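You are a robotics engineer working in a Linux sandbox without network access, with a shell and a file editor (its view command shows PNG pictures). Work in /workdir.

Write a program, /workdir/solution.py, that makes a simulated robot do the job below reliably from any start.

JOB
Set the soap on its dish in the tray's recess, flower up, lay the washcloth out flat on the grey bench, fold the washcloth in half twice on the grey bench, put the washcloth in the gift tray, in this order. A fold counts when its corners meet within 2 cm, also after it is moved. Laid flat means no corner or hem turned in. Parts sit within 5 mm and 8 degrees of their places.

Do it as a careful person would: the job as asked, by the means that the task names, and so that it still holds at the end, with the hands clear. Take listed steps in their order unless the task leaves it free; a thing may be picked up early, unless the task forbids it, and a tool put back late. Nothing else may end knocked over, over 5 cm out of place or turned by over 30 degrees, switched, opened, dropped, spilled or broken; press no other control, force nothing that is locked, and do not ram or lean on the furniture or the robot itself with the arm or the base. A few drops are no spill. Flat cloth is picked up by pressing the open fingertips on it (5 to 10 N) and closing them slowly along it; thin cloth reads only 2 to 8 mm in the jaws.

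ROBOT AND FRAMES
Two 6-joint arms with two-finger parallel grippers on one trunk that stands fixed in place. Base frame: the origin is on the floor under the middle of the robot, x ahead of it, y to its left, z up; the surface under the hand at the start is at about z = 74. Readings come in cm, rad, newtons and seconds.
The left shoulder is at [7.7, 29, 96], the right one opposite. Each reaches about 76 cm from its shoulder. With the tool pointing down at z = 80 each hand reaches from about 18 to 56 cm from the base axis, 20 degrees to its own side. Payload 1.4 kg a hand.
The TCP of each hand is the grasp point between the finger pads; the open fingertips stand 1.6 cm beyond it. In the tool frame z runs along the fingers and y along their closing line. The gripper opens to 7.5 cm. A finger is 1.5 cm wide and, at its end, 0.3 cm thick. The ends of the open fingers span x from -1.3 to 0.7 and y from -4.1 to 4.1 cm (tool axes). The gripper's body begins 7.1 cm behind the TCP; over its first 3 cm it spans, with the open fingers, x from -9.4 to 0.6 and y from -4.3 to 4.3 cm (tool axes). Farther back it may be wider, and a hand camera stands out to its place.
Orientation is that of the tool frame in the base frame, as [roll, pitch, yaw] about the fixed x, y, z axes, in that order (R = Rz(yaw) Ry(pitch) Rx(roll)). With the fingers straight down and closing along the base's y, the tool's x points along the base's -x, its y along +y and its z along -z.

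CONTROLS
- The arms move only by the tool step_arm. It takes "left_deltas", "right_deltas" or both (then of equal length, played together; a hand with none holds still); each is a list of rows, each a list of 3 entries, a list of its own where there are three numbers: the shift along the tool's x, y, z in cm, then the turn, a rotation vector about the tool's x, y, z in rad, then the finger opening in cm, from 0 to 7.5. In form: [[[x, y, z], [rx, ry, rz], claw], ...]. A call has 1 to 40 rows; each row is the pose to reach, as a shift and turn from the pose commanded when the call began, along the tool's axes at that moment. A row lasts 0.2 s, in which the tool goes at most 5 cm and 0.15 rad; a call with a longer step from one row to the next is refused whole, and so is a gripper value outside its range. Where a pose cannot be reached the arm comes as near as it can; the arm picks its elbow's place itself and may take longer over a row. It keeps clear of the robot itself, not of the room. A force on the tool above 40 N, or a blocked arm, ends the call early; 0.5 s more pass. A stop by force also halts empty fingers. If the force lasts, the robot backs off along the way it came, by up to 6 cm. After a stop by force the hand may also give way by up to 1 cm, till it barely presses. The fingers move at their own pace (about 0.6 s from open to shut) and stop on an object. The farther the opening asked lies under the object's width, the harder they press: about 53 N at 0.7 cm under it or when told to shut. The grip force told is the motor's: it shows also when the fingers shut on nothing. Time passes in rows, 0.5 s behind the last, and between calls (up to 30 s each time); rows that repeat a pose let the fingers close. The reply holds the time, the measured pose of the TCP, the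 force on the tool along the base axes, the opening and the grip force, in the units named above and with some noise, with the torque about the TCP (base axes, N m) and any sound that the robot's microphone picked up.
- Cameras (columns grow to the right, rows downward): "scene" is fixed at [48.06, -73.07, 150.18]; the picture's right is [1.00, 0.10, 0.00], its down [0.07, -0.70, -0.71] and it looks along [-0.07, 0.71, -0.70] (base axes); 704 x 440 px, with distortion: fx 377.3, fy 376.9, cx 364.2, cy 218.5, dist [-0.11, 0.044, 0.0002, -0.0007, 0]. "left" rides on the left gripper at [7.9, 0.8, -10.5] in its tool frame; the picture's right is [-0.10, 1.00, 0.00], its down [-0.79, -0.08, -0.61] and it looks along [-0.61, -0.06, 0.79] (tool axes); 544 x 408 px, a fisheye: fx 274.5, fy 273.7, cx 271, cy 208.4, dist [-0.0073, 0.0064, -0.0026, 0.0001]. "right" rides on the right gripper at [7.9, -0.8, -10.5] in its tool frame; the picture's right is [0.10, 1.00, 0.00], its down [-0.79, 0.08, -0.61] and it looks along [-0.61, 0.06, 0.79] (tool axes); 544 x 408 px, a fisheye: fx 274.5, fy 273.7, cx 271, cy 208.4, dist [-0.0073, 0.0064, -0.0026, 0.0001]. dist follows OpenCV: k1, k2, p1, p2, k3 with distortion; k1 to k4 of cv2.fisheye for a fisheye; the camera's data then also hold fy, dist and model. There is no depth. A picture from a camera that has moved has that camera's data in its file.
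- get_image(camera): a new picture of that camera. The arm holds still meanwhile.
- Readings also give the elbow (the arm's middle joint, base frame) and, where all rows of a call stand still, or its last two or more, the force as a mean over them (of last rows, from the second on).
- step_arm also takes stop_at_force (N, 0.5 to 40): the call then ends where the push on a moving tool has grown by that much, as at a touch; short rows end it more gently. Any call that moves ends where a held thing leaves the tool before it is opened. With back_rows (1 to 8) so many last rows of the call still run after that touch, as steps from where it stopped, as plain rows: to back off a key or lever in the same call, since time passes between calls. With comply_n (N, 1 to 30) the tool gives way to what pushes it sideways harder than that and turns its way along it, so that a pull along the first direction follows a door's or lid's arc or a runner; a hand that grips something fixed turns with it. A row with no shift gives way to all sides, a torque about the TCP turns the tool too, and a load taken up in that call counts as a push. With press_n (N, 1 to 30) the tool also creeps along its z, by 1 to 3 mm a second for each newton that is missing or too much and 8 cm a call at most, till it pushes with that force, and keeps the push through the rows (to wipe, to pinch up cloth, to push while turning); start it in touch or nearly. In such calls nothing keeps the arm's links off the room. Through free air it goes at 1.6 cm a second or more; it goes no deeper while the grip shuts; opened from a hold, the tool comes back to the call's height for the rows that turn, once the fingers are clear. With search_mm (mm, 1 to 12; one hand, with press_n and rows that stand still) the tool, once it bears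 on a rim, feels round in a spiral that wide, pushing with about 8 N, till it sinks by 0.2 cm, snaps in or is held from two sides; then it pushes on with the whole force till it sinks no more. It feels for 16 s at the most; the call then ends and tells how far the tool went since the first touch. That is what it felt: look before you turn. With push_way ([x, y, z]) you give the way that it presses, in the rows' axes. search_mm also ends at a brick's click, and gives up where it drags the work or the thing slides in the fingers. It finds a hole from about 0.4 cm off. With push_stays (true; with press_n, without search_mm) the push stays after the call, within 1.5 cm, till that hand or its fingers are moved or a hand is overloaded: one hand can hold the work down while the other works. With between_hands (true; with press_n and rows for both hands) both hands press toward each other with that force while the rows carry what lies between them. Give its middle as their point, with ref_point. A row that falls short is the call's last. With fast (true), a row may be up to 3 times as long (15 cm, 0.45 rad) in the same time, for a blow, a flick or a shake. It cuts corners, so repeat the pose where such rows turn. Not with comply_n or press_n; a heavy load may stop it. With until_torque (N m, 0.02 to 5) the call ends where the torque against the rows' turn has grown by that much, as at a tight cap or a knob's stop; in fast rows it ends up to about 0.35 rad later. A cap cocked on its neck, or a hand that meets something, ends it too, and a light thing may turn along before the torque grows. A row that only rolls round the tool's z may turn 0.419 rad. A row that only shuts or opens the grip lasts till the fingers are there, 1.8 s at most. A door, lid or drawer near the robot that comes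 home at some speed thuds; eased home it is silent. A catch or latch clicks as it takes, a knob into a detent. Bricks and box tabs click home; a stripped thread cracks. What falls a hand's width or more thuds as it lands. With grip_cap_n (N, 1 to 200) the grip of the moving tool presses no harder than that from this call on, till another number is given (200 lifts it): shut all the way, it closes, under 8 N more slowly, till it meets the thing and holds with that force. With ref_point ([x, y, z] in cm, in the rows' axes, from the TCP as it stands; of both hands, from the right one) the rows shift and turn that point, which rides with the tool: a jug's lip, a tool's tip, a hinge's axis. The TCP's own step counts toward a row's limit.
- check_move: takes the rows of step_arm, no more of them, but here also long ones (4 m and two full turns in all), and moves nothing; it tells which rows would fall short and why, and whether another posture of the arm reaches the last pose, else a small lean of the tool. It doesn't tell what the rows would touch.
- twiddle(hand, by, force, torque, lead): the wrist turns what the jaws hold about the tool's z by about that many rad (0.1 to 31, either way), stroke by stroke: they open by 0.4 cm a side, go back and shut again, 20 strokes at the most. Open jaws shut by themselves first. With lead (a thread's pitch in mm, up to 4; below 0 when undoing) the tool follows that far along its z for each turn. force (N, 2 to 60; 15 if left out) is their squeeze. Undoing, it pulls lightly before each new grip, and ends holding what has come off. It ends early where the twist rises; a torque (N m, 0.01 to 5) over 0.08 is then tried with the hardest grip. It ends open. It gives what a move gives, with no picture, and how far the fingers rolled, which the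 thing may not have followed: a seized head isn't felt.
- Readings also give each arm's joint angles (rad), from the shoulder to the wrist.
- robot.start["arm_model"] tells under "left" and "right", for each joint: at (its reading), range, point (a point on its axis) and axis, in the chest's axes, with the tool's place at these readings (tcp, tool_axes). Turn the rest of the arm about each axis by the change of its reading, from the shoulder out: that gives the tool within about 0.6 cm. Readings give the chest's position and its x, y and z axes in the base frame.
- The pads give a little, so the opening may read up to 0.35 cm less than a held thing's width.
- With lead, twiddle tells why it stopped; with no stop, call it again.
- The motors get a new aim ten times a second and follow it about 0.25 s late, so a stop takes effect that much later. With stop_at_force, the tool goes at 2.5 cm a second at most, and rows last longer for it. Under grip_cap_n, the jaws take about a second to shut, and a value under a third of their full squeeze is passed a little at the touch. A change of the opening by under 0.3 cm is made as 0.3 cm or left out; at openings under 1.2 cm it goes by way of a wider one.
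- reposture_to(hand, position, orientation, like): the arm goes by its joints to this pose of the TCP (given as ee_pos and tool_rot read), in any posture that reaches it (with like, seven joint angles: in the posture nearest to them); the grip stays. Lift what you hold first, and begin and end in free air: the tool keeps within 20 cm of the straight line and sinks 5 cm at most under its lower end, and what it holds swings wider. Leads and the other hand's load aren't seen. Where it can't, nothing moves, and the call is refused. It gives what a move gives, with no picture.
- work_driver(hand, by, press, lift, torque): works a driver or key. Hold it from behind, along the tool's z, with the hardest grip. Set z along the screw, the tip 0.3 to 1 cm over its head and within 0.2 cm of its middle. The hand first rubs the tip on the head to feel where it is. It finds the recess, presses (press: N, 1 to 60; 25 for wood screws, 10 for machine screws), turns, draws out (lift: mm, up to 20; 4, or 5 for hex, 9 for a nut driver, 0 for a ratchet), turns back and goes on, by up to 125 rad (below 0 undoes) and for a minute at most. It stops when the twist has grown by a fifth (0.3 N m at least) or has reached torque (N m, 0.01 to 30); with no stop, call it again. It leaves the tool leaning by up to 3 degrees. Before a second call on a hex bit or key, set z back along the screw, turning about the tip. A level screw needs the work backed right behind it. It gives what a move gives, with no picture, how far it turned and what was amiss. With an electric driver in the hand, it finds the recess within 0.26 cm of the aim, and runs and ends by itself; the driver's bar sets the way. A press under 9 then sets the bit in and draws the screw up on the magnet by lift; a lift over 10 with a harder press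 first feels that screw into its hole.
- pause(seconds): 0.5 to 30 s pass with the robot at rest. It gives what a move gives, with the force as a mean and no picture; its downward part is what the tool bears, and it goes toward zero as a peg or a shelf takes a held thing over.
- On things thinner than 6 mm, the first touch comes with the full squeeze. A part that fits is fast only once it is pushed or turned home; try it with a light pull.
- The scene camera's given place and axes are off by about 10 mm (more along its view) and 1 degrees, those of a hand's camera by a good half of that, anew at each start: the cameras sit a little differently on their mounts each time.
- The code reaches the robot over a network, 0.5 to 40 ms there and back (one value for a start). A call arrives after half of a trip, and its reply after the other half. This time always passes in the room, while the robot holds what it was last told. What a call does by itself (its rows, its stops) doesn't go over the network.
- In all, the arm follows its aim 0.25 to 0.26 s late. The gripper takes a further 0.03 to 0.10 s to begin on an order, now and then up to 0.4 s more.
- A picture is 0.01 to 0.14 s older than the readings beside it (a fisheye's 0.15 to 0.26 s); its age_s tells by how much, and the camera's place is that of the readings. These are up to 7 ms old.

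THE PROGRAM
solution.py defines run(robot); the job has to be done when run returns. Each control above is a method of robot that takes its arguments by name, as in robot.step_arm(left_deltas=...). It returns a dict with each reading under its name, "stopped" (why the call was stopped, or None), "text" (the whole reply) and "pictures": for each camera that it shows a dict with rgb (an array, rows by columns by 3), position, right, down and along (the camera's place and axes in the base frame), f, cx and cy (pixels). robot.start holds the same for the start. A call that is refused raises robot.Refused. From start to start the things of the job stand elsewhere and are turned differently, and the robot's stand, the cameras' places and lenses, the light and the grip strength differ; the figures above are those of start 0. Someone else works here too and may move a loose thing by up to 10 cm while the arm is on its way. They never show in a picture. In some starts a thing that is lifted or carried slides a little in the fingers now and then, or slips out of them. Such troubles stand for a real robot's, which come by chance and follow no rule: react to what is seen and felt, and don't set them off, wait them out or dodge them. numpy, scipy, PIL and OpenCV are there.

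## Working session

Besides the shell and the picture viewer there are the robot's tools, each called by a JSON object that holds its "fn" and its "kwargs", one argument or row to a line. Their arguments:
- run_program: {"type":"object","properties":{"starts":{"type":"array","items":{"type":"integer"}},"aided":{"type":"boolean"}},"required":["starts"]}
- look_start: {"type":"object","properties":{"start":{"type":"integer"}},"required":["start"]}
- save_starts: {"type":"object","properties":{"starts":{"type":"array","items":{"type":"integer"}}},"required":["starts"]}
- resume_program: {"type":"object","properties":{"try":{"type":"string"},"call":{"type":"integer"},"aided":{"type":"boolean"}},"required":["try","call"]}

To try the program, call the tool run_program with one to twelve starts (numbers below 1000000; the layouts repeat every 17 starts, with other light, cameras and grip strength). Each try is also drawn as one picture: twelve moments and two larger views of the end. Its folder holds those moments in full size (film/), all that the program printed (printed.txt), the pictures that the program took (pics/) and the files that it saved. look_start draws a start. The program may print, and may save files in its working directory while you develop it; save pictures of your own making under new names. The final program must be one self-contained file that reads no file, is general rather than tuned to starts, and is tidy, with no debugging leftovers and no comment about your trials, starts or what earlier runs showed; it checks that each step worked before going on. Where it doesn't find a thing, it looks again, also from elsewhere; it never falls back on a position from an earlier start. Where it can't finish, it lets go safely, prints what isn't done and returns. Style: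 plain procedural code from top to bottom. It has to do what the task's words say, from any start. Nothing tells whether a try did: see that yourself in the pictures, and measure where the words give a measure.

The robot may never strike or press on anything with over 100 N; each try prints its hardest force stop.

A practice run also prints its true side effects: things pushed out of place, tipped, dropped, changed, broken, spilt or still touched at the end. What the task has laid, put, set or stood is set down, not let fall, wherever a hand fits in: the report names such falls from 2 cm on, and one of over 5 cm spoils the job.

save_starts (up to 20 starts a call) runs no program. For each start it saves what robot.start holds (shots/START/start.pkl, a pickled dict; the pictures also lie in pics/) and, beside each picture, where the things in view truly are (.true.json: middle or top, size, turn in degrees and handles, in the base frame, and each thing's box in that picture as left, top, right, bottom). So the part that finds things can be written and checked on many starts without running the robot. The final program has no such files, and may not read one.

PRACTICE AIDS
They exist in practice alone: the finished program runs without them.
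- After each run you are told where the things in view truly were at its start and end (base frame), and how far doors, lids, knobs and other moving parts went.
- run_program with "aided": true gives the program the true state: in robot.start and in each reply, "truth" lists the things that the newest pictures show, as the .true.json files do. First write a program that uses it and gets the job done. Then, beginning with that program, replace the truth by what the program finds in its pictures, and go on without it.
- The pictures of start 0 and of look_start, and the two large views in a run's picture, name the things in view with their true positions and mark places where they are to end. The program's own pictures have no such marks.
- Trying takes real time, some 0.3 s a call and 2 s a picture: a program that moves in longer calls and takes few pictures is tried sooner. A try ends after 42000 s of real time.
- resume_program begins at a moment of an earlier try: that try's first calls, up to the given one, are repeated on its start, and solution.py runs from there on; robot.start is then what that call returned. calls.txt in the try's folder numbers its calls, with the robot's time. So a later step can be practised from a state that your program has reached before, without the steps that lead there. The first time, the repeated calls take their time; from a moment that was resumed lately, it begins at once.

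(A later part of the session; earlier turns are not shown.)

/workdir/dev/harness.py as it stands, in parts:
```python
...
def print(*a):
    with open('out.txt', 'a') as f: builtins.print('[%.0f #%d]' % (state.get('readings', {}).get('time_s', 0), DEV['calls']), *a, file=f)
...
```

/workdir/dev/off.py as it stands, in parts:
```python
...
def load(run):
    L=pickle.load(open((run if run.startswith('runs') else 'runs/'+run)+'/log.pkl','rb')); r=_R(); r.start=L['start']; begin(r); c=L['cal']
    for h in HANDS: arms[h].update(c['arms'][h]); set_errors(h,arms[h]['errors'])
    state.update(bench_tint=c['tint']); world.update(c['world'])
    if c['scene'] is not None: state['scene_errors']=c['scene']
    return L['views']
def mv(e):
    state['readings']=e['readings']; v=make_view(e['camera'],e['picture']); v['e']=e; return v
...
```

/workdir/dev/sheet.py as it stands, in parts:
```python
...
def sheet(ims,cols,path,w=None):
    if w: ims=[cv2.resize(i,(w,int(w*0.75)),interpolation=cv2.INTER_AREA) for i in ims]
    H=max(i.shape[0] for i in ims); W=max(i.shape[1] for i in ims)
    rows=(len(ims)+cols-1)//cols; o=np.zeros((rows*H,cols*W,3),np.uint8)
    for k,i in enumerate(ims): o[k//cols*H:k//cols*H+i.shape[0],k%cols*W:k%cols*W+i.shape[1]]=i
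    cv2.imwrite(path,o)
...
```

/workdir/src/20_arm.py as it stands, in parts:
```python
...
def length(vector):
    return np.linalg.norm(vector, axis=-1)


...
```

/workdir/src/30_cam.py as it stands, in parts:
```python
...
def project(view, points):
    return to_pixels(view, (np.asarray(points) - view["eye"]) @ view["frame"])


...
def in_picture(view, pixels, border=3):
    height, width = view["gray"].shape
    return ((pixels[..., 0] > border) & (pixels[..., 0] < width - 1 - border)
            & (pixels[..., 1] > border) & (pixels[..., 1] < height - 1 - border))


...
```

```bash
cd /workdir && cat dev/cx.py dev/c4x.py dev/harness.py dev/mk.py dev/off.py
```

```text
START = int(os.getcwd().split('start')[-1]) if 'start' in os.getcwd() else -1
def P(xy, z, yaw, pitch=0, op=0, roll=0): return np.r_[xy[0], xy[1], z, yaw, pitch, roll, op]
def snap(t, *cams):
    tag(t); v=[look(c) for c in cams or ['scene']]; return v
def TC(): return np.array(truth('washcloth')['own_corners'])
def inward(mask_grid, p, r=4):
    g, m, _ = mask_grid; q = g[m]; q = q[length(q - p[:2]) < r]; return unit(q.mean(0) - p[:2])
def rot90(v): return np.array([-v[1], v[0]])
def pinch(hand, place, yaw, opening=4.0, force=8):
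    pose = pitched(hand, np.r_[place[:2], CLOTH_Z, yaw, 0, 0, opening])
    if pose is None: raise GiveUp('no reach')
    travel(hand, raised(pose, 4), height=82)
    settle(hand, raised(pose, 1.0), within=0.25, tries=2)
    press(hand, force, [opened(aim_of(hand), o) for o in [opening] * 8 + list(np.arange(opening - 0.5, 1.4, -0.5)) + [0] * 3], grip_cap_n=45)
    lift_off(hand, 2.0)
    print('pinch', DEV['tag'], hand[0], opening_of(hand), state['readings'][hand + '_finger_force'])
    return opening_of(hand) > 0.12
def grasp_edge(hand, edge, inw, yaw, layers=1, depth=3.3, clear=1.2, pitch=0, force=9, per=0.28):
    h = per * layers - 0.08; sg = np.sign(inw @ rot90(towards(yaw))); inner = edge[:2] + depth * inw
    def at(o, z=0.0): return np.r_[inner - inw * o / 2, BENCH_Z + h / 2 + z, yaw, pitch, sg * np.degrees(np.arcsin(min(h / min(o, depth), 0.45))), o]
    for o in (depth + clear, 1.5):
        p = pitched(hand, at(o))
        if p is None: raise GiveUp('no reach')
        pitch = p[4]
    first = at(depth + clear, 1.0); travel(hand, raised(first, 3.5), height=82); settle(hand, first, within=0.2, tries=2)
    off = aim_of(hand) - first
    rows = [aim_of(hand)] * 8 + [at(o, 1.0) + off for o in np.arange(depth + clear - 0.4, 1.3, -0.4)]
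    rows += [opened(at(0.5 * layers, 1.0) + off, 0)] * 3 if layers < 3 else [opened(rows[-1], 0)] * 3
    t0 = state['readings']['time_s']; press(hand, force, rows, grip_cap_n=45); z = true_tool(hand)[0][2]; t1 = state['readings']['time_s']
    lift_off(hand, 2.0)
    print('grasp', DEV['tag'], hand[0], 'L%d d%.1f p%.0f z%.2f dt%.0f' % (layers, depth, pitch, z, t1 - t0), opening_of(hand), '%.0f' % state['readings'][hand + '_finger_force'])
    return opening_of(hand) > 0.12
def both(x, y, z, w, yl, yr, step=3, pitch=0): return move_both({'left': P([x, y + w / 2], z, yl, pitch), 'right': P([x, y - w / 2], z, yr, pitch)}, step)
def spread():
    t, b = world['tray'], world['board']; yc = (t[1] + b[1]) / 2 + 2.0
    front = truth('grey bench')['top'][0] - 40
    v = snap('heap'); C = TC(); A = C[2]; u = inward(cloth_map(v), A)
    pinch('right', A[:2] + 2.3 * u, wrap(heading(u), 180), 3.5)
    x0 = max(front + 14, 42); yw = aim_of('right')[3]
    move('right', P([x0, yc], 95, yw), P([x0, yc + 12], 116, 50), step=3.5)
    play({'right': through(aim_of('right'), [P([x0, yc + 11], 111, 50), P([x0, yc - 14], 88, 70), P([x0, yc - 19], 86, 70)], 2.5)})
    move('left', P([x0 + 4, yc + 17], 96, -10, 0, OPEN))
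    v = snap('kite', 'left'); C = TC()
    g, m, _ = cloth_map(v); o = outline_of(g, m); i = length(o - C[0, :2]).argmin()
    E = max([o[(i + 28) % len(o)], o[(i - 28) % len(o)]], key=lambda p: p[0])
    d = unit(E - C[0, :2]); n = rot90(d); n *= np.sign(n @ (g[m].mean(0) - E))
    pinch('left', E + 1.5 * n, wrap(heading(n), 180))
    W = 30.5
    both(x0, yc, 100, W - 2, 0, 60); both(front + 2 if front > 25 else 30, yc, 101, W, 0, 60)
    xe = min(front + 28, 58)
    both(xe - 5, yc, 82, W, 0, 45); both(xe, yc, 76.5, W, 0, 45)
    let_go(['left'])
    for attempt in range(3):
        move('left', P([xe - 15, yc + 6], 94, -20, 0, OPEN))
        v = snap('offset', 'left'); C = TC()
        k = min((1, 3), key=lambda k: C[k, 0]); D = C[k, :2]; ea = unit(C[2, :2] - D); ec = rot90(ea)
        if grasp_edge('left', D + 1.3 * ec, ea, heading(ec)): break
        snap('missed', 'left')
    W = length(true_tool('left')[0][:2] - true_tool('right')[0][:2]) + 1.5; print('W', W)
    both(48, yc, 104, W - 1, 0, 40); both(front + 39 if front > 25 else 63, yc, 104, W, 0, 40)
    xe = max(front + 4, 29)
    both(xe + 8, yc, 80, W, 0, 40); both(xe, yc, 75.2, W + 0.5, 0, 40)
    let_go(HANDS, 5); park(*HANDS)
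    snap('flat'); return corners('flat'), yc, front
def named(C):
    o = np.argsort(C[:, 0]); n, f = o[:2], o[2:]; n = n[np.argsort(-C[n, 1])]; f = f[np.argsort(-C[f, 1])]
    return n, f
def arc(a, b, n=14, rise=0.45):
    d = length(b[:2] - a[:2]); rows = []
    for t in np.arange(1, n + 1) / n:
        s = (1 - np.cos(np.pi * t)) / 2; p = a + (b - a) * (0.75 * s + 0.25 * t); p[2] = a[2] + (b[2] - a[2]) * t + rise * d * np.sin(np.pi * t); rows.append(p)
    return rows
def grasp_near(C, depth):
    n, f = named(C); ey = unit(C[n[0], :2] - C[n[1], :2]); ex = -rot90(ey)
    for h, b in zip(HANDS, n):
        for _ in range(2):
            if grasp_edge(h, C[b, :2] - SIDE[h] * 1.3 * ey, ex, heading(ex) - 90 * SIDE[h], depth=depth, pitch=24): break
def exp(robot):
    quick_cal()
    k = [3, 20, 37, 54, 9, 26, 43, 60, 0].index(START)
    C, yc, front = spread()
    if truth('washcloth')['lies_open'] < 0.8: return
    if length(C - np.roll(C, 1, 0)).min() < 27.5:
        tag('relay'); grasp_near(C, 3.3); W = length(aim_of('left')[:2] - aim_of('right')[:2]) + 0.5; xe = max(front + 5, 30)
        for x, z in ((45, 102), (xe + 33, 102), (xe + 8, 80), (xe, 75.2)): both(x, yc, z, W, -90, 90, pitch=24)
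        let_go(HANDS, 7); park(*HANDS); snap('flat2'); C = corners('flat2')
    n, f = named(C); ey = unit(C[f[0], :2] - C[f[1], :2]); ex = -rot90(ey); yaw = heading(ex)
    tag('f1'); d = [3.3, 2.8, 3.8][k % 3]; grasp_near(C, d)
    shift = np.array([max(front + 16.5, 50) - C[f, 0].mean(), 0, 0, 0, 0, 0, 0])
    if shift[0] < -1:
        move_both({h: aim_of(h) + shift for h in HANDS}, 2); snap('f1drag'); C = TC()
    goal = {h: P(C[a, :2] - (d - 1) * ex - SIDE[h] * 1.3 * ey, 75.6, yaw - 90 * SIDE[h], 24) for h, a in zip(HANDS, f)}
    play({h: arc(aim_of(h), goal[h], 16, 0.38) for h in HANDS})
    snap('f1held', 'scene', *HANDS); let_go(HANDS, 7); park(*HANDS)
    snap('f1'); C2 = TC(); print('F1', d, (C2[n, :2] - C2[f, :2]).round(1).tolist(), 'moved', (C2 - C)[f, :2].round(1).tolist())
    if np.abs(C2[n, :2] - C2[f, :2]).max() > 4: return
    tag('f2'); d = [3.8, 4.4][k % 2]
    end = lambda C, i: (C[n[i], :2] + C[f[i], :2]) / 2 - 6.8 * ex
    a = end(C2, 1); grasp_edge('right', a, ey, yaw, 2, d, 1.5)
    move('right', raised(aim_of('right'), 1.5) + np.r_[-6 * ey, 0, 0, 0, 0, 0], step=1.5); snap('f2drag', 'scene', 'right'); C3 = TC(); print('F2 lifted', (C3 - C2).round(1).tolist())
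    g = aim_of('right'); g[:2] = end(C3, 0) - (d - 1) * ey; g[2] = 76.3; g[5] = 0
    play({'right': arc(aim_of('right'), g, 16, 0.36)})
    snap('f2held', 'scene', 'right'); let_go(['right'], 7.5); move('right', raised(aim_of('right'), 6) + [3, -5, 0, 0, 0, 0, 0]); snap('f2', 'right'); park('right')
    snap('f2'); C4 = TC(); print('F2', d, (C4[:, :2] - C4[f[0], :2])[[n[0], f[1], n[1]]].round(1).tolist(), 'moved', (C4 - C3)[f[0], :2])
    v = snap('tr'); g, m, _ = cloth_map(v); q = g[m]; c = q.mean(0); s = (q - c) @ ey; a = c + ey * (s[np.abs((q - c) @ ex) < 1].min() + 0.2)
    t = world['tray']; ty = wrap(t[3], 180); mid = t[:2] + 4.2 * towards(ty); v_ = rot90(towards(ty)); d = [4.5, 5.3, 3.7][k % 3]
    pe = pitched('right', P(mid - 5 * v_, 76.5, ty))[4]
    grasp_edge('right', a, ey, yaw, 4, d, 1.2, pitch=pe, force=10); g = aim_of('right')
    move('right', raised(g, 5) + np.r_[2 * ey, 0, 0, 0, 0, 0], P(c, 92, yaw, g[4]), step=2); snap('hang', 'scene', 'right'); print('HANG', TC().tolist())
    move('right', P(mid + 7 * v_, 92, ty, g[4]), P(mid + 7 * v_, 86.5, ty, g[4]), P(mid - (7 - d + 1) * v_, 76.5, ty, g[4]), step=1.5)
    snap('in', 'scene'); let_go(['right'], 6); move('right', raised(aim_of('right'), 8) + [4, 3, 0, 0, 0, 0, 0]); snap('end', 'right'); park('right'); snap('end'); C5 = TC(); print('END', (C5[:, :2] - C5[f[0], :2])[[n[0], f[1], n[1]]].round(1).tolist(), C5[:, 2], np.array(truth('washcloth')['centre'][:2]) - mid)

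# ================================================================ DEV HARNESS
import builtins, os, pickle, traceback, time
np.set_printoptions(precision=1, suppress=True, linewidth=200)
DEV = {'tag': '', 'views': [], 'truth': {}, 'calls': 0, 'log': []}
def print(*a):
    with open('out.txt', 'a') as f: builtins.print('[%.0f #%d]' % (state.get('readings', {}).get('time_s', 0), DEV['calls']), *a, file=f)
def tag(t): DEV['tag'] = t
def _truth(r):
    t = r.get('truth')
    if isinstance(t, dict): t = t.get('things')
    for x in t or []: DEV['truth'][x['name']] = x
def truth(n): return DEV['truth'].get(n)
class Proxy:
    def __init__(s, r): s.r = r; s.start = r.start; s.Refused = r.Refused; _truth(r.start)
    def __getattr__(s, n):
        def f(**k):
            DEV['calls'] += 1
            r = getattr(s.r, n)(**k); _truth(r)
            if r.get('stopped'): print('STOPPED', DEV['tag'], r['stopped'], {a: b for a, b in k.items() if 'deltas' not in a})
            if n != 'get_image': DEV['log'].append((DEV['calls'], DEV['tag'], {a: b for a, b in r.items() if a not in ('pictures', 'truth', 'text')}))
            return r
        return f
_make_view = make_view
def make_view(camera, picture):
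    v = _make_view(camera, picture)
    import inspect
    who = '/'.join(f.function for f in inspect.stack(0)[2:5][::-1] if f.function not in ('<listcomp>', '<dictcomp>'))
    DEV['views'].append(dict(camera=camera, picture=picture, readings={a: b for a, b in state['readings'].items() if a not in ('pictures', 'truth', 'text')},
        tag=DEV['tag'] or who, who=who, truth=dict(DEV['truth']), call=DEV['calls'], world=pickle.loads(pickle.dumps(world))))
    return v
def cal_state():
    return dict(arms={h: {k: arms[h][k] for k in ('errors', 'tip', 'mount') if k in arms[h]} for h in HANDS}, scene=state.get('scene_errors'), tint=state['bench_tint'], world=dict(world))
def load_cal(c):
    for h in HANDS:
        arms[h].update(c['arms'][h]); set_errors(h, arms[h]['errors']); take_bearings(h)
    state.update(scene_errors=c['scene'], bench_tint=c['tint']); world.update(c['world'])
def key_of(robot): return '%.2f_%.2f' % (robot.start['pictures']['scene']['f'], robot.start['pictures']['scene']['cx'])
def quick_cal():
    k = key_of(state['robot'])
    if k in CALS:
        load_cal(pickle.loads(CALS[k])); move_both({h: opened(rest_pose(h), OPEN) for h in HANDS})
    else:
        calibrate(); pickle.dump((k, cal_state()), open('cal.pkl', 'wb'))
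def corners(t=''):
    c = truth('washcloth'); C = np.array(c['own_corners'])
    print(t, 'corners', C.tolist(), 'open', c['lies_open'], 'top', c['top_z'], 'sides', length(C - np.roll(C, 1, 0)))
    return C
_run = globals().get('run')
def run(robot):
    r = Proxy(robot)
    try:
        if 'exp' in globals():
            begin(r); exp(r)
        else: _run(r)
    except Exception:
        print(traceback.format_exc()[-1500:])
    finally:
        pickle.dump(dict(views=DEV['views'], cal=cal_state(), start={a: b for a, b in robot.start.items() if a != 'pictures'}, log=DEV['log']), open('log.pkl', 'wb'))
import sys,glob,pickle,os
os.chdir('/workdir')
s=''.join(open(f).read() for f in sorted(glob.glob('src/*.py')))
if len(sys.argv)>1:
    s+=open('dev/harness.py').read()
    cals={};starts={}
    for f in sorted(glob.glob('runs/*/cal.pkl')):
        k,c=pickle.load(open(f,'rb')); cals[k]=pickle.dumps(c); starts[k]=int(f.split('start')[1].split('/')[0])
    if sys.argv[1]!='log':
        s+='CALS=%r\nSTARTS=%r\n'%(cals,starts)+open(sys.argv[1]).read()
open('solution.py','w').write(s); compile(s,'solution.py','exec')
"""offline: from off import *; V=load('runs/006_start0') -> views (made lazily)"""
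import sys,pickle,glob,os,time
os.chdir('/workdir')
exec(''.join(open(f).read() for f in sorted(glob.glob('src/*.py'))))
np.set_printoptions(precision=2,suppress=True,linewidth=200)
from sheet import sheet
class _R: pass
def load(run):
    L=pickle.load(open((run if run.startswith('runs') else 'runs/'+run)+'/log.pkl','rb')); r=_R(); r.start=L['start']; begin(r); c=L['cal']
    for h in HANDS: arms[h].update(c['arms'][h]); set_errors(h,arms[h]['errors'])
    state.update(bench_tint=c['tint']); world.update(c['world'])
    if c['scene'] is not None: state['scene_errors']=c['scene']
    return L['views']
def mv(e):
    state['readings']=e['readings']; v=make_view(e['camera'],e['picture']); v['e']=e; return v
def top(e,centre,half=30,cell=0.15,z=74.3,marks=True):
    v=e if 'eye' in e else mv(e); e=v['e']; g=make_grid(np.array(centre)-half,np.array(centre)+half,cell)[::-1,::-1]
    im=np.nan_to_num(top_view(v,e['picture']['rgb'][:,:,::-1].astype(np.float32),g,z)).astype(np.uint8).copy()
    px=lambda p:tuple(int(x) for x in((g[0,0]-np.array(p)[:2])/cell)[::-1])
    t=e['truth'].get('washcloth')
    if t and marks:
        for i,c in enumerate(t['own_corners']):
            q=on_level(v,project(v,np.array(c))[None],z)[0]; cv2.circle(im,px(q),3,(0,0,255),-1); cv2.putText(im,str(i),px(q),0,.6,(0,255,255),2)
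    return im,px
```

View /workdir/start0/pics/000_scene.png

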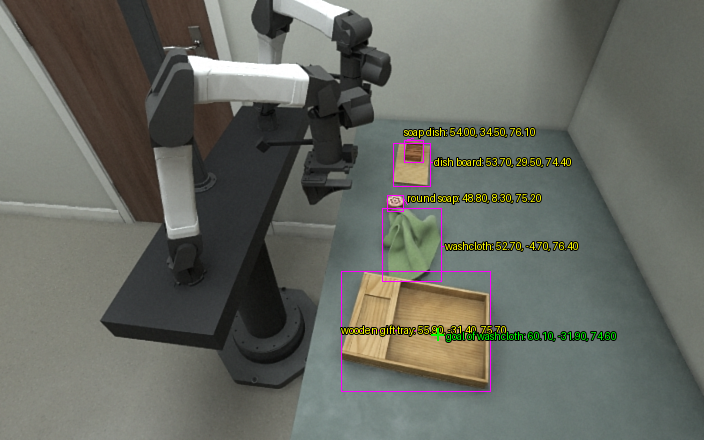

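```bash
cd /workdir && cat dev/show.py dev/sm.py dev/sheet.py dev/lg.py; ls runs; python3 dev/sm.py 'runs/009*' 'F1|F2|END|corners|HANG' | cut -c1-900
```

```text
"""show.py RUNGLOB TAGREGEX [cols] [mode raw|top] [width]"""
import sys,re; sys.path.insert(0,'/workdir/dev')
from off import *
a=sys.argv[1:]+[None]*5; ims=[]; W=int(a[4] or 320)
if os.path.exists('viz/a.png'): os.remove('viz/a.png')
for run in sum([sorted(glob.glob('runs/'+g)) for g in a[0].split(',')],[]):
    V=load(run); t=world['tray']; b=world['board']; c=[(t[0]+b[0])/2-2,(t[1]+b[1])/2+1]
    for k,e in enumerate(V):
        if re.search(a[1],f"{k}:{e['camera']}:{e['tag']}:"):
            im=top(e,c,28,56/W)[0] if (a[3] or 'top')=='top' else cv2.resize(e['picture']['rgb'][:,:,::-1],(W,W*3//4),interpolation=cv2.INTER_AREA)
            cv2.putText(im,f"s{run.split('start')[1]} {k} {e['camera'][0]} {e['tag'][-22:]}",(3,14),0,.45,(0,255,255),1); ims.append(im)
print(len(ims)); sheet(ims,int(a[2] or 5),'viz/a.png')
import sys,re,glob
pat=sys.argv[2]
for run in sum([sorted(glob.glob('/workdir/runs/'+g)) for g in sys.argv[1].split(',')],[]):
    o=[]
    try: L=open(run+'/out.txt').read().splitlines()
    except OSError: continue
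    for l in L:
        if re.search(pat,l):
            l=re.sub(r'^\[\d+ #(\d+)\] ',r'#\1 ' if 'STOP' in l else '',l); l=re.sub(r'; the commanded.*','',l); l=re.sub(r'corners.*open','open',l); l=re.sub(r'(\d\.\d\d)\d+',r'\1',l); l=l.replace('pinch ','').replace('stopped in ','').replace('the readings are from after the stop','')
            o.append(re.sub(' +',' ',l.strip()))
    print('==',run.split('start')[-1],' | '.join(o))
import sys,pickle,cv2,numpy as np
def sheet(ims,cols,path,w=None):
    if w: ims=[cv2.resize(i,(w,int(w*0.75)),interpolation=cv2.INTER_AREA) for i in ims]
    H=max(i.shape[0] for i in ims); W=max(i.shape[1] for i in ims)
    rows=(len(ims)+cols-1)//cols; o=np.zeros((rows*H,cols*W,3),np.uint8)
    for k,i in enumerate(ims): o[k//cols*H:k//cols*H+i.shape[0],k%cols*W:k%cols*W+i.shape[1]]=i
    cv2.imwrite(path,o)
def pics(run):
    L=pickle.load(open(run+'/log.pkl','rb'))
    o=[];cur={}
    for l in L:
        cur={**cur,**l}
        o+=[(c,p,cur) for c,p in l.get('pictures',{}).items()]
    return o
if __name__=='__main__':
    P=pics(sys.argv[1]); idx=eval(sys.argv[2]) if len(sys.argv)>2 and sys.argv[2]!='all' else range(len(P))
    ims=[]
    for k in idx:
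        c,p,l=P[k]; im=p['rgb'][:,:,::-1].copy(); cv2.putText(im,f"{k} {c} {l['tag']}",(5,25),0,0.8,(0,255,255),2); ims.append(im)
    print(len(P))
    sheet(ims,int(sys.argv[3]) if len(sys.argv)>3 else 3,'/workdir/viz/a.png',int(sys.argv[4]) if len(sys.argv)>4 else None)
import sys; sys.path.insert(0,'/workdir/dev')
from off import *
np.set_printoptions(precision=1)
run=sys.argv[1]; load(run); L=pickle.load(open('runs/'+run+'/log.pkl','rb'))['log']; a,b=map(int,sys.argv[2:4])
for n,t,r in L:
    if a<=n<=b:
        state['readings']=r; o=f"#{n} {r['time_s']:.1f}"
        for h in (sys.argv[4:] or HANDS): o+=f" {h[0]}{true_pose(h)[:6]} F{np.array(r[h+'_contact_force']).round(0)} g{r[h+'_finger_gap']} f{r[h+'_finger_force']:.0f}"
        print(o,(r['stopped'] or '')[:50])
002_start1
003_start0
004_start13
004_start5
004_start9
005_start0
005_start12
005_start13
005_start15
005_start2
005_start3
005_start8
005_start9
006_start0
006_start10
006_start16
006_start3
006_start7
006_start9
007_start0
007_start20
007_start26
007_start3
007_start37
007_start43
007_start54
007_start60
007_start9
008_start0
008_start10
008_start20
008_start26
008_start3
008_start37
008_start43
008_start54
008_start60
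008_start9
009_start0
009_start20
009_start26
009_start3
009_start37
009_start43
009_start54
009_start60
009_start9
```

```bash
cd /workdir && python3 dev/sm.py '009*' 'F1|F2|END|corners' | cut -c1-700
```

```text
== 0 flat open 0.97 top 77.0 sides [29.5 28.1 28.7 29.2]
== 20 flat open 0.91 top 76.5 sides [28.1 29.1 25.4 27.5] | flat2 open 0.98 top 75.5 sides [29.8 29.5 27.2 29.2]
== 26 flat open 0.88 top 75.9 sides [29.5 24.8 28.4 22.4] | flat2 open 0.94 top 76.7 sides [29.3 29.6 28.6 23.7] | F1 3.8 [[2.6, 0.7], [4.1, 1.1]] moved [[0.0, -0.2], [0.4, 0.1]]
== 3 
== 37 flat open 0.94 top 76.0 sides [28.2 28.6 27.2 27.1] | flat2 open 0.98 top 76.0 sides [25.8 29.5 28.9 28. ] | F1 3.8 [[1.4, 0.9], [3.3, 1.1]] moved [[-0.1, -0.4], [0.1, -0.1]] | F2 lifted [[0.1, -5.3, 0.0], [0.2, -5.4, 0.0], [-1.1, -4.9, 2.4], [-1.5, -3.2, 2.0]] | F2 3.8 [[1.4, 0.8], [-1.8, 2.4], [0.9, 3.8]] moved [ 0. -1.2] | END [[0.5, 1.0], [-1.4, 3.7], [1.1, 4.4]] [74.9 75.1 74.9 76. ] [ 0.3 -0.3]
== 43 flat open 0.95 top 76.0 sides [29.6 29. 28.3 28.3]
== 54 flat open 0.91 top 76.6 sides [28.2 29. 24.5 27.4] | flat2 open 0.97 top 75.4 sides [29.8 29.1 27.1 28.8] | F1 3.3 [[1.9, -0.2], [2.5, 0.4]] moved [[-0.3, 0.0], [0.1, 0.0]] | F2 lifted [[0.6, -6.2, 0.0], [0.6, -6.2, -0.1], [-0.8, -5.0, 3.1], [-0.9, -3.1, 1.8]] | F2 4.4 [[2.2, -0.1], [0.4, 0.6], [2.4, 2.1]] moved [-0.1 -0.1] | END [[1.6, 1.0], [-0.9, 3.4], [1.1, 5.5]] [74.9 75.3 74.9 76.6] [1.2 1.7]
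== 60 flat open 0.97 top 75.4 sides [27.2 29.2 28.9 28.3] | flat2 open 0.98 top 75.1 sides [29.9 29.5 28.7 29.2]
== 9 flat open 0.84 top 75.9 sides [29.5 24.8 27.9 21.7] | flat2 open 0.96 top 76.7 sides [29.1 29.6 28.5 23.7]
```

```bash
cd /workdir && python3 dev/show.py '009_start37,009_start3,009_start26' 'right:(f1held|f2drag|f2held|f2|hang|end):' 6 raw 300
```

```text
7
```

View /workdir/viz/a.png

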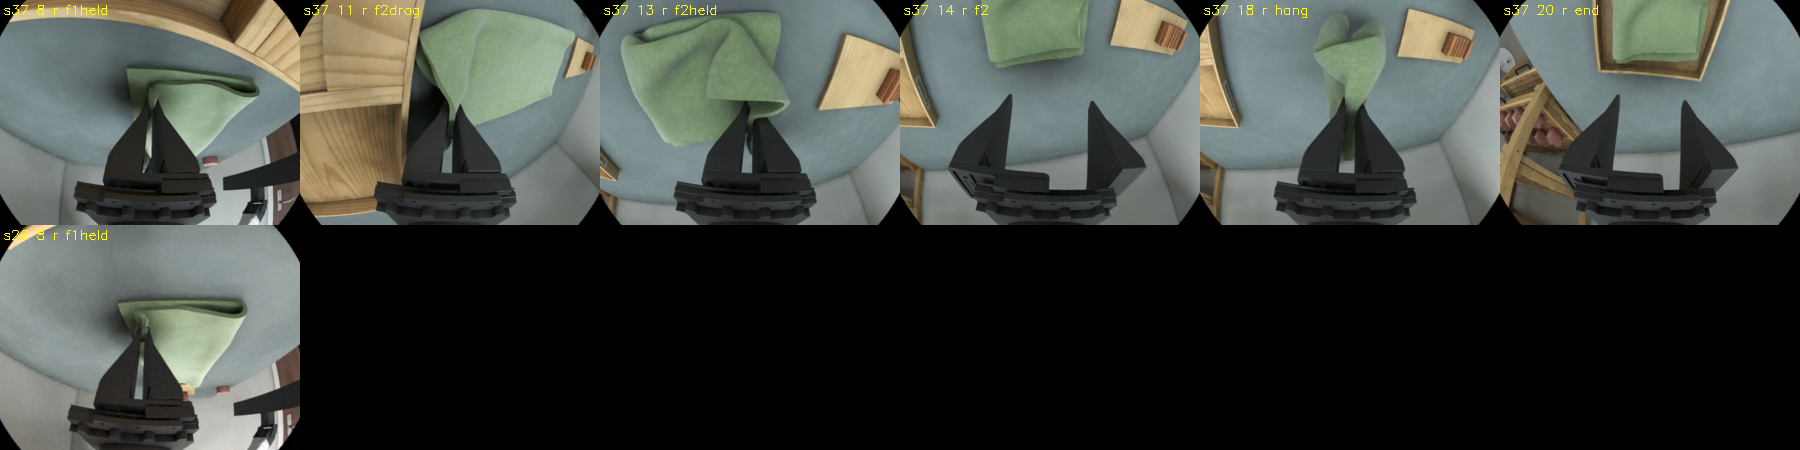

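```bash
cd /workdir && python3 dev/show.py '009*' 'scene:(flat|flat2):' 7 top 260
```

```text
14
```

View /workdir/viz/a.png

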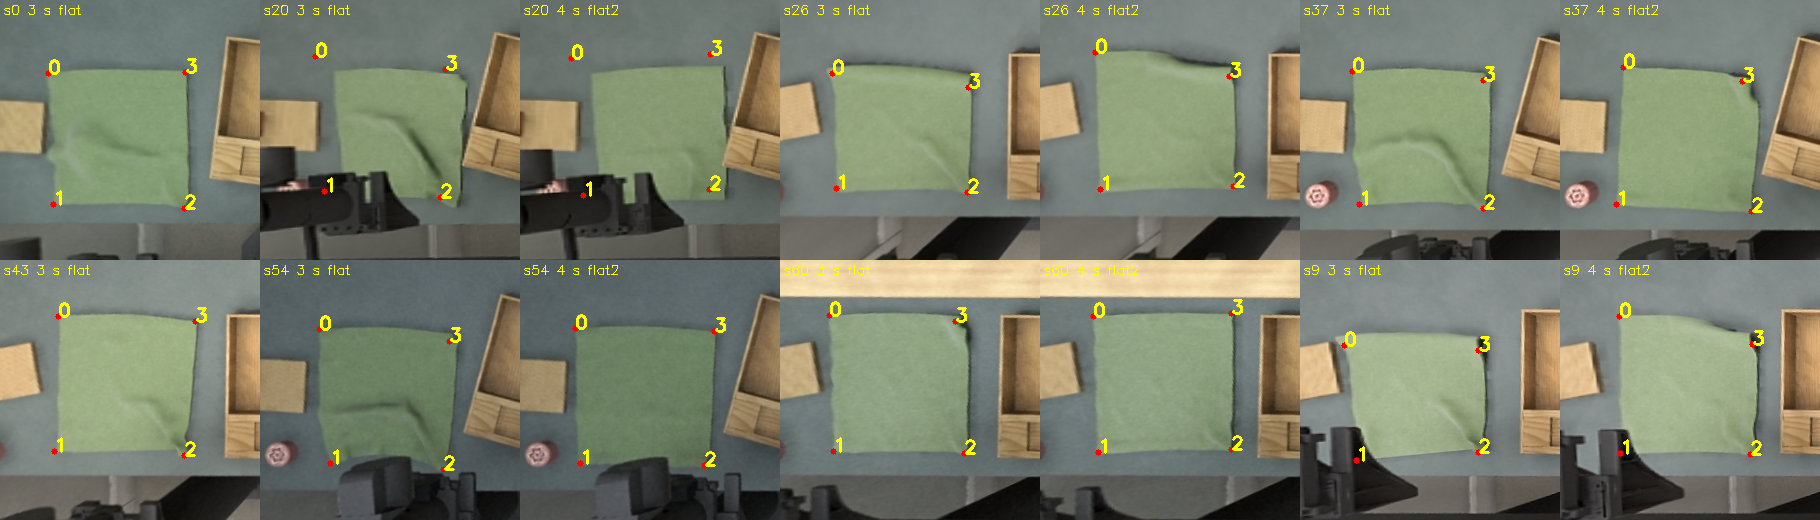

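```bash
cd /workdir && python3 dev/sm.py '009*' 'STOP|GiveUp|Error' | cut -c1-600; ls runs/009_start9 runs/009_start9/film | head -40; grep -n STOP runs/009_start9/out.txt | cut -c1-200
```

```text
== 0 raise GiveUp(f"the {hand} hand does not reach {np.round(pose[:4])}") | <run_path>.GiveUp: the left hand does not reach [ 27. 15. 76. -92.]
== 20 #48 STOPPED relay row 20 (right hand): the force on the tool passed its limit at 46 N () | #68 STOPPED f1 row 19 (right hand): the force on the tool passed its limit at 49 N () | raise GiveUp(f"the {hand} hand does not reach {np.round(pose[:4])}") | <run_path>.GiveUp: the right hand does not reach [ 26. -14. 75. 93.]
== 26 
== 3 #6 STOPPED heap row 2 (right hand): the held thing left the tool | if p is None: raise GiveUp('no reach') | <run_path>.GiveUp: no reach
== 37 
== 43 raise GiveUp(f"the {hand} hand does not reach {np.round(pose[:4])}") | <run_path>.GiveUp: the right hand does not reach [ 24. -15. 75. 90.]
== 54 
== 60 #47 STOPPED relay row 20 (right hand): the force on the tool passed its limit at 48 N () | raise GiveUp(f"the {hand} hand does not reach {np.round(pose[:4])}") | <run_path>.GiveUp: the right hand does not reach [ 26. -15. 75. 92.]
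== 9 #68 STOPPED f1 row 19 (right hand): the force on the tool passed its limit at 49 N () | raise GiveUp(f"the {hand} hand does not reach {np.round(pose[:4])}") | <run_path>.GiveUp: the right hand does not reach [ 26. -16. 76. 90.]
runs/009_start9:
calls.txt
film
film.png
log.pkl
out.txt
pics
printed.txt
solution.py

runs/009_start9/film:
00_0s.png
01_9s.png
02_26s.png
03_44s.png
04_56s.png
05_67s.png
06_75s.png
07_85s.png
08_97s.png
09_118s.png
10_133s.png
11_144s.png
10:[139 #68] STOPPED f1 stopped in row 19 (right hand): the force on the tool passed its limit at 49 N (the readings are from after the stop); the commanded pose is now the measured one {'press_n': 9,
```

```bash
cd /workdir && python3 dev/lg.py 009_start9 63 70 | cut -c1-220; python3 dev/lg.py 009_start60 43 49 | cut -c1-220; python3 dev/lg.py 009_start54 43 49 | cut -c1-220;  python3 dev/lg.py 009_start3 3 8 right | cut -c1-200
```

```text
#63 128.2 l[ 28.2  10.2  75.1 -89.7  23.6   4.5] F[-1.  2.  2.] g3.99 f0 r[ 25.  -27.9  98.   -0.4   0.3   0.2] F[-1.  1. -2.] g6.96 f0 
#64 132.6 l[ 30.6   9.4  74.2 -91.4  25.1  25.4] F[-11.   5.  28.] g0.33 f52 r[ 25.  -27.9  98.   -0.4   0.3   0.2] F[-1.  1. -1.] g6.96 f0 
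#65 133.5 l[ 30.2  10.2  75.5 -90.3  23.7  24. ] F[-1. -0. -3.] g0.33 f53 r[ 25.  -27.9  98.   -0.4   0.3   0.2] F[-1.  1.  1.] g6.96 f0 
#66 138.0 l[ 30.2  10.2  75.5 -90.3  23.7  24. ] F[ 0. -0. -3.] g0.33 f53 r[ 28.2 -16.   78.7  88.4  23.6  -4.1] F[-0.  1.  3.] g3.96 f0 
#67 139.0 l[ 30.2  10.2  75.5 -90.3  23.7  24. ] F[ 0. -1. -2.] g0.33 f52 r[ 28.1 -15.9  75.3  88.9  23.9  -4.5] F[-1. -1.  3.] g3.96 f0 
#68 143.4 l[ 30.2  10.1  75.5 -90.5  23.8  23.9] F[ 0. -0. -0.] g0.33 f52 r[ 30.2 -15.5  74.   90.   24.6 -24.8] F[-7. -4. 16.] g0.36 f56 stopped in row 19 (right hand): the force on the t
#69 144.4 l[ 30.2  10.1  75.5 -90.5  23.8  23.9] F[ 1. -0.  0.] g0.33 f52 r[ 30.  -15.5  75.8  90.   24.4 -24.4] F[ 1.  1. -4.] g0.36 f56 
#43 84.7 l[ 31.3  11.1  74.1 -91.9  24.8  25. ] F[-9.  4. 21.] g0.4 f45 r[ 25.2 -28.2  98.1   0.4  -0.2   0.1] F[ 1.  0. -1.] g5.04 f0 
#44 85.6 l[ 30.8  11.6  75.5 -91.1  23.7  23.6] F[-0. -1. -4.] g0.4 f45 r[ 25.2 -28.2  98.1   0.4  -0.1   0.2] F[ 2. -1. -1.] g5.04 f0 
#45 90.2 l[ 30.8  11.6  75.6 -91.1  23.8  23.7] F[ 0. -2. -2.] g0.4 f44 r[ 28.6 -14.5  78.6  89.5  24.2  -3.3] F[0. 0. 2.] g4.44 f0 
#46 91.1 l[ 30.8  11.6  75.6 -91.1  23.8  23.7] F[ 0. -0. -3.] g0.4 f45 r[ 28.5 -14.5  75.2  89.6  24.2  -3.3] F[-1.  0.  2.] g4.44 f0 
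#47 95.9 l[ 30.8  11.5  75.5 -91.2  23.9  23.6] F[-0.  0. -0.] g0.4 f44 r[ 31.1 -13.8  74.   91.2  25.6 -24.7] F[-1. -1.  6.] g0.42 f56 stopped in row 20 (right hand): the force on the t
#48 96.8 l[ 30.8  11.5  75.5 -91.2  23.9  23.6] F[-0. -1. -1.] g0.4 f45 r[ 30.8 -14.   75.7  91.   25.2 -24.1] F[ 0. -0. -3.] g0.42 f56 
#49 101.4 l[ 44.6  10.9 101.  -91.   24.6   3.5] F[-8.  3. -3.] g0.37 f45 r[ 44.7 -15.2 100.9  90.5  24.8  -3.5] F[-6. -0. -4.] g0.4 f56 
#43 85.8 l[ 31.2   9.6  75.7 -92.7  23.6  23.8] F[-0. -1. -4.] g0.36 f53 r[ 25.1 -28.1  98.    0.    0.3   0.2] F[-0. -0. -1.] g4.96 f0 
#44 90.2 l[ 31.2   9.6  75.7 -92.7  23.6  23.8] F[-0. -1. -3.] g0.36 f53 r[ 28.2 -12.1  78.9  87.5  24.2  -3.6] F[0. 0. 3.] g4.68 f0 
#45 91.1 l[ 31.2   9.6  75.7 -92.7  23.6  23.8] F[ 0. -1. -3.] g0.36 f53 r[ 28.3 -12.1  75.3  87.4  24.2  -3.7] F[-0.  0.  3.] g4.68 f0 
#46 91.8 l[ 31.2   9.6  75.7 -92.7  23.6  23.8] F[ 1. -0. -2.] g0.36 f54 r[ 28.3 -12.1  75.2  87.5  24.2  -3.7] F[-0. -1.  2.] g4.68 f0 
#47 96.4 l[ 31.2   9.6  75.7 -92.7  23.6  23.8] F[ 1. -1. -3.] g0.36 f53 r[ 30.9 -11.5  74.1  89.   25.8 -25.3] F[-12.  -6.  30.] g0.4 f45 
#48 97.3 l[ 31.2   9.6  75.7 -92.7  23.6  23.8] F[ 1. -0. -2.] g0.36 f53 r[ 30.4 -12.1  75.4  88.1  24.4 -23.7] F[-0.  2. -3.] g0.4 f44 
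#49 101.8 l[ 44.8  10.7 101.1 -90.4  24.5   3.8] F[-3.  0. -2.] g0.36 f53 r[ 44.8 -11.7 100.9  90.2  24.6  -3.3] F[-7. -2. -3.] g0.4 f44 
#3 4.4 r[ 40.  -16.9  78.6  59.3   0.    0.2] F[ 0. -1.  2.] g3.5 f0 
#4 5.3 r[ 40.2 -17.   75.4  59.3  -0.1   0.3] F[-1. -1.  3.] g3.5 f0 
#5 14.0 r[ 40.3 -17.2  74.3  59.3  -0.6  -0.1] F[ 1.  2. 11.] g0.0 f3 
#6 15.1 r[ 40.2 -17.1  75.5  59.4  -0.5  -0. ] F[ 2.  1. -2.] g0.0 f0 stopped in row 2 (right hand): the held thing left
#7 19.3 r[ 41.9  11.3 115.7  51.1  60.1  -2. ] F[5. 4. 5.] g0.0 f0 
#8 23.9 r[ 41.9 -19.6  86.1  69.6  -0.4   0.1] F[5. 2. 0.] g0.0 f0 
```

View /workdir/runs/009_start9/film/11_144s.png

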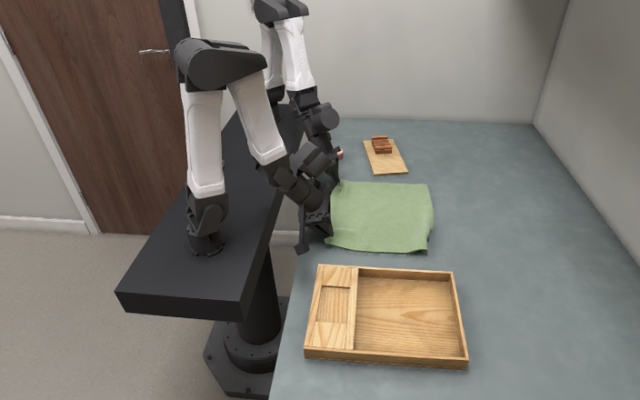

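```bash
cd /workdir
rm -f runs/007_start20/cal.pkl; ls runs/*/cal.pkl; cat > dev/lay.py <<'E'
import json,glob,numpy as np
for s in range(17):
    T={}
    for f in sorted(glob.glob(f'/workdir/shots/{s}/pics/*.true.json')):
        d=json.load(open(f)); d=d['things'] if isinstance(d,dict) else d
        for x in d: T[x['name']]=x
    if s==0: print(T['soap dish'],T['round soap'],T['washcloth'],T['wooden gift tray'],sep='\n')
    def p(n):
        x=T.get(n)
        if not x: return '-'
        c=x.get('centre') or x.get('middle') or x.get('top'); y=[v for k,v in x.items() if 'yaw' in k or 'turn' in k]
        return '%.0f,%.0f,%.1f|%s'%(*c,'%.0f'%y[0] if y else '')
    print(s,'front %.1f'%(T['grey bench']['top'][0]-40),*[n[-5:]+' '+p(n) for n in ('wooden gift tray','dish board','soap dish','round soap','washcloth')])
E
python3 dev/lay.py
```

```text
runs/006_start10/cal.pkl
runs/006_start16/cal.pkl
runs/006_start3/cal.pkl
runs/006_start7/cal.pkl
runs/006_start9/cal.pkl
runs/007_start0/cal.pkl
runs/007_start26/cal.pkl
runs/007_start37/cal.pkl
runs/007_start43/cal.pkl
runs/007_start54/cal.pkl
runs/007_start60/cal.pkl
{'name': 'soap dish', 'centre': [54.0, 34.5, 76.1], 'size': [5.6, 8.6, 2.5], 'yaw': -3.0, 'tilt': 0, 'foot_top_z': [74.9, 77.4], 'box': [404, 140, 423, 162]}
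{'name': 'round soap', 'centre': [48.8, 8.3, 75.2], 'size': [5.0, 5.0, 2.4], 'yaw': -11.0, 'tilt': 0, 'foot_top_z': [74.0, 76.4], 'box': [387, 195, 403, 211]}
{'name': 'washcloth', 'centre': [52.7, -4.7, 76.4], 'corners': [[57.0, -16.8, 75.9], [60.1, 2.3, 76.5], [51.7, 5.4, 75.7], [49.0, -19.6, 75.3]], 'top_z': 80.5, 'own_corners': [[55.6, 1.1, 74.3], [46.8, -4.0, 74.3], [49.0, -19.6, 75.3], [58.9, 1.4, 74.3]], 'lies_open': 0.31, 'box': [382, 208, 441, 281]}
{'name': 'wooden gift tray', 'centre': [55.9, -31.4, 75.7], 'size': [29.6, 21.2, 3.4], 'yaw': 173.0, 'tilt': 0, 'foot_top_z': [74.0, 77.4], 'box': [341, 271, 490, 391]}
0 front 33.5  tray 56,-31,75.7|173 board 54,30,74.4|-93  dish 54,34,76.1|-3  soap 49,8,75.2|-11 cloth 53,-5,76.4|
1 front 28.5  tray 48,-36,75.7|-165 board 43,24,74.4|-64  dish 41,29,76.1|26  soap 44,6,75.2|-45 cloth 48,-10,76.5|
2 front 18.5  tray 39,-31,75.7|-178 board 38,28,74.4|-90  dish 25,26,75.2|171  soap 34,10,75.2|24 cloth 38,-5,76.4|
3 front 23.5  tray 47,-32,75.7|165 board 45,28,74.4|-93  dish 46,32,76.1|-3  soap 31,21,75.2|-85 cloth 43,-5,76.4|
4 front 28.5  tray 48,-22,75.7|168 board 50,40,74.4|-87  dish 35,17,75.2|14  soap 58,13,75.2|-32 cloth 48,5,76.4|
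5 front 28.5  tray 48,-32,75.7|180 board 43,35,74.4|-84  dish 34,3,75.2|-65  soap 46,14,75.2|127 cloth 48,0,76.5|
6 front 33.5  tray 58,-40,75.7|-172 board 56,20,74.4|-114  dish 40,9,75.2|-4  soap 40,-2,75.2|-119 cloth 53,-15,76.5|
7 front 18.5  tray 42,-22,75.7|174 board 41,37,74.4|-77  dish 27,30,75.2|0  soap 48,17,75.2|-77 cloth 38,5,76.5|
8 front 28.5  tray 54,-41,75.7|-158 board 51,18,74.4|-72  dish 63,-12,75.2|-41  soap 36,17,75.2|96 cloth 48,-15,76.5|
9 front 23.5  tray 43,-36,75.7|179 board 44,28,74.4|-80  dish 43,33,76.1|10  soap 28,27,75.2|105 cloth 43,-5,76.5|
10 front 23.5  tray 43,-30,75.7|178 board 45,35,74.4|-98  dish 46,40,76.1|-8  soap 30,14,75.2|-60 cloth 43,0,76.5|
11 front 23.5  tray 47,-40,75.7|-173 board 42,17,74.4|-111  dish 44,22,76.1|-21  soap 59,6,75.2|-20 cloth 43,-15,76.4|
12 front 33.5  tray 53,-29,75.7|175 board 56,36,74.4|-78  dish 41,25,75.2|29  soap 55,-9,75.2|-111 cloth 52,0,76.4|
13 front 23.5  tray 47,-36,75.7|-174 board 45,26,74.4|-95  dish 45,31,76.1|-5  soap 43,8,75.2|-98 cloth 43,-10,76.5|
14 front 28.5  tray 51,-36,75.7|-172 board 48,24,74.4|-71  dish 64,7,75.2|-166  soap 34,-3,75.2|-62 cloth 48,-10,76.5|
15 front 23.5  tray 48,-33,75.7|169 board 45,28,74.4|-119  dish 48,32,76.1|-29  soap 58,-4,75.2|144 cloth 43,-5,76.5|
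16 front 23.5  tray 49,-27,75.7|-179 board 45,33,74.4|-100  dish 29,26,75.2|97  soap 38,16,75.2|106 cloth 43,0,76.5|
```

```bash
cd /workdir && cat > dev/b1.py <<'E'
import sys; sys.path.insert(0,'/workdir/dev')
from off import *
ims=[]
for run in sorted(glob.glob('runs/00[67]*/cal.pkl')):
    run=os.path.dirname(run); V=load(run); got=[]
    for e in V:
        t=e['truth'].get('soap dish')
        if not t or 'calibrate' not in e['who']: continue
        v=mv(e); c=np.array(t['centre']); p=project(v,c)
        if in_picture(v,p,40) and (c-v['eye'])@v['frame'][:,2]>0: got.append((length(c-v['eye']),v,p,c))
    got.sort(key=lambda g:g[0]); row=[]
    for d,v,p,c in (got[0],got[-1]):
        r=int(8*v['f']/d); crop=lambda a: cv2.resize(cv2.getRectSubPix(a.astype(np.float32),(2*r,2*r),tuple(p)),(150,150))
        row+=[crop(v['e']['picture']['rgb'][:,:,::-1]).astype(np.uint8),cv2.cvtColor(np.clip(crop(v['red'])*300,0,255).astype(np.uint8),8),cv2.cvtColor(np.clip(crop(v['red']-v['yellow'])*400+128,0,255).astype(np.uint8),8)]
    ims+=row
sheet(ims,12,'viz/a.png')
E
python3 dev/b1.py
```

```text
(no output)
```

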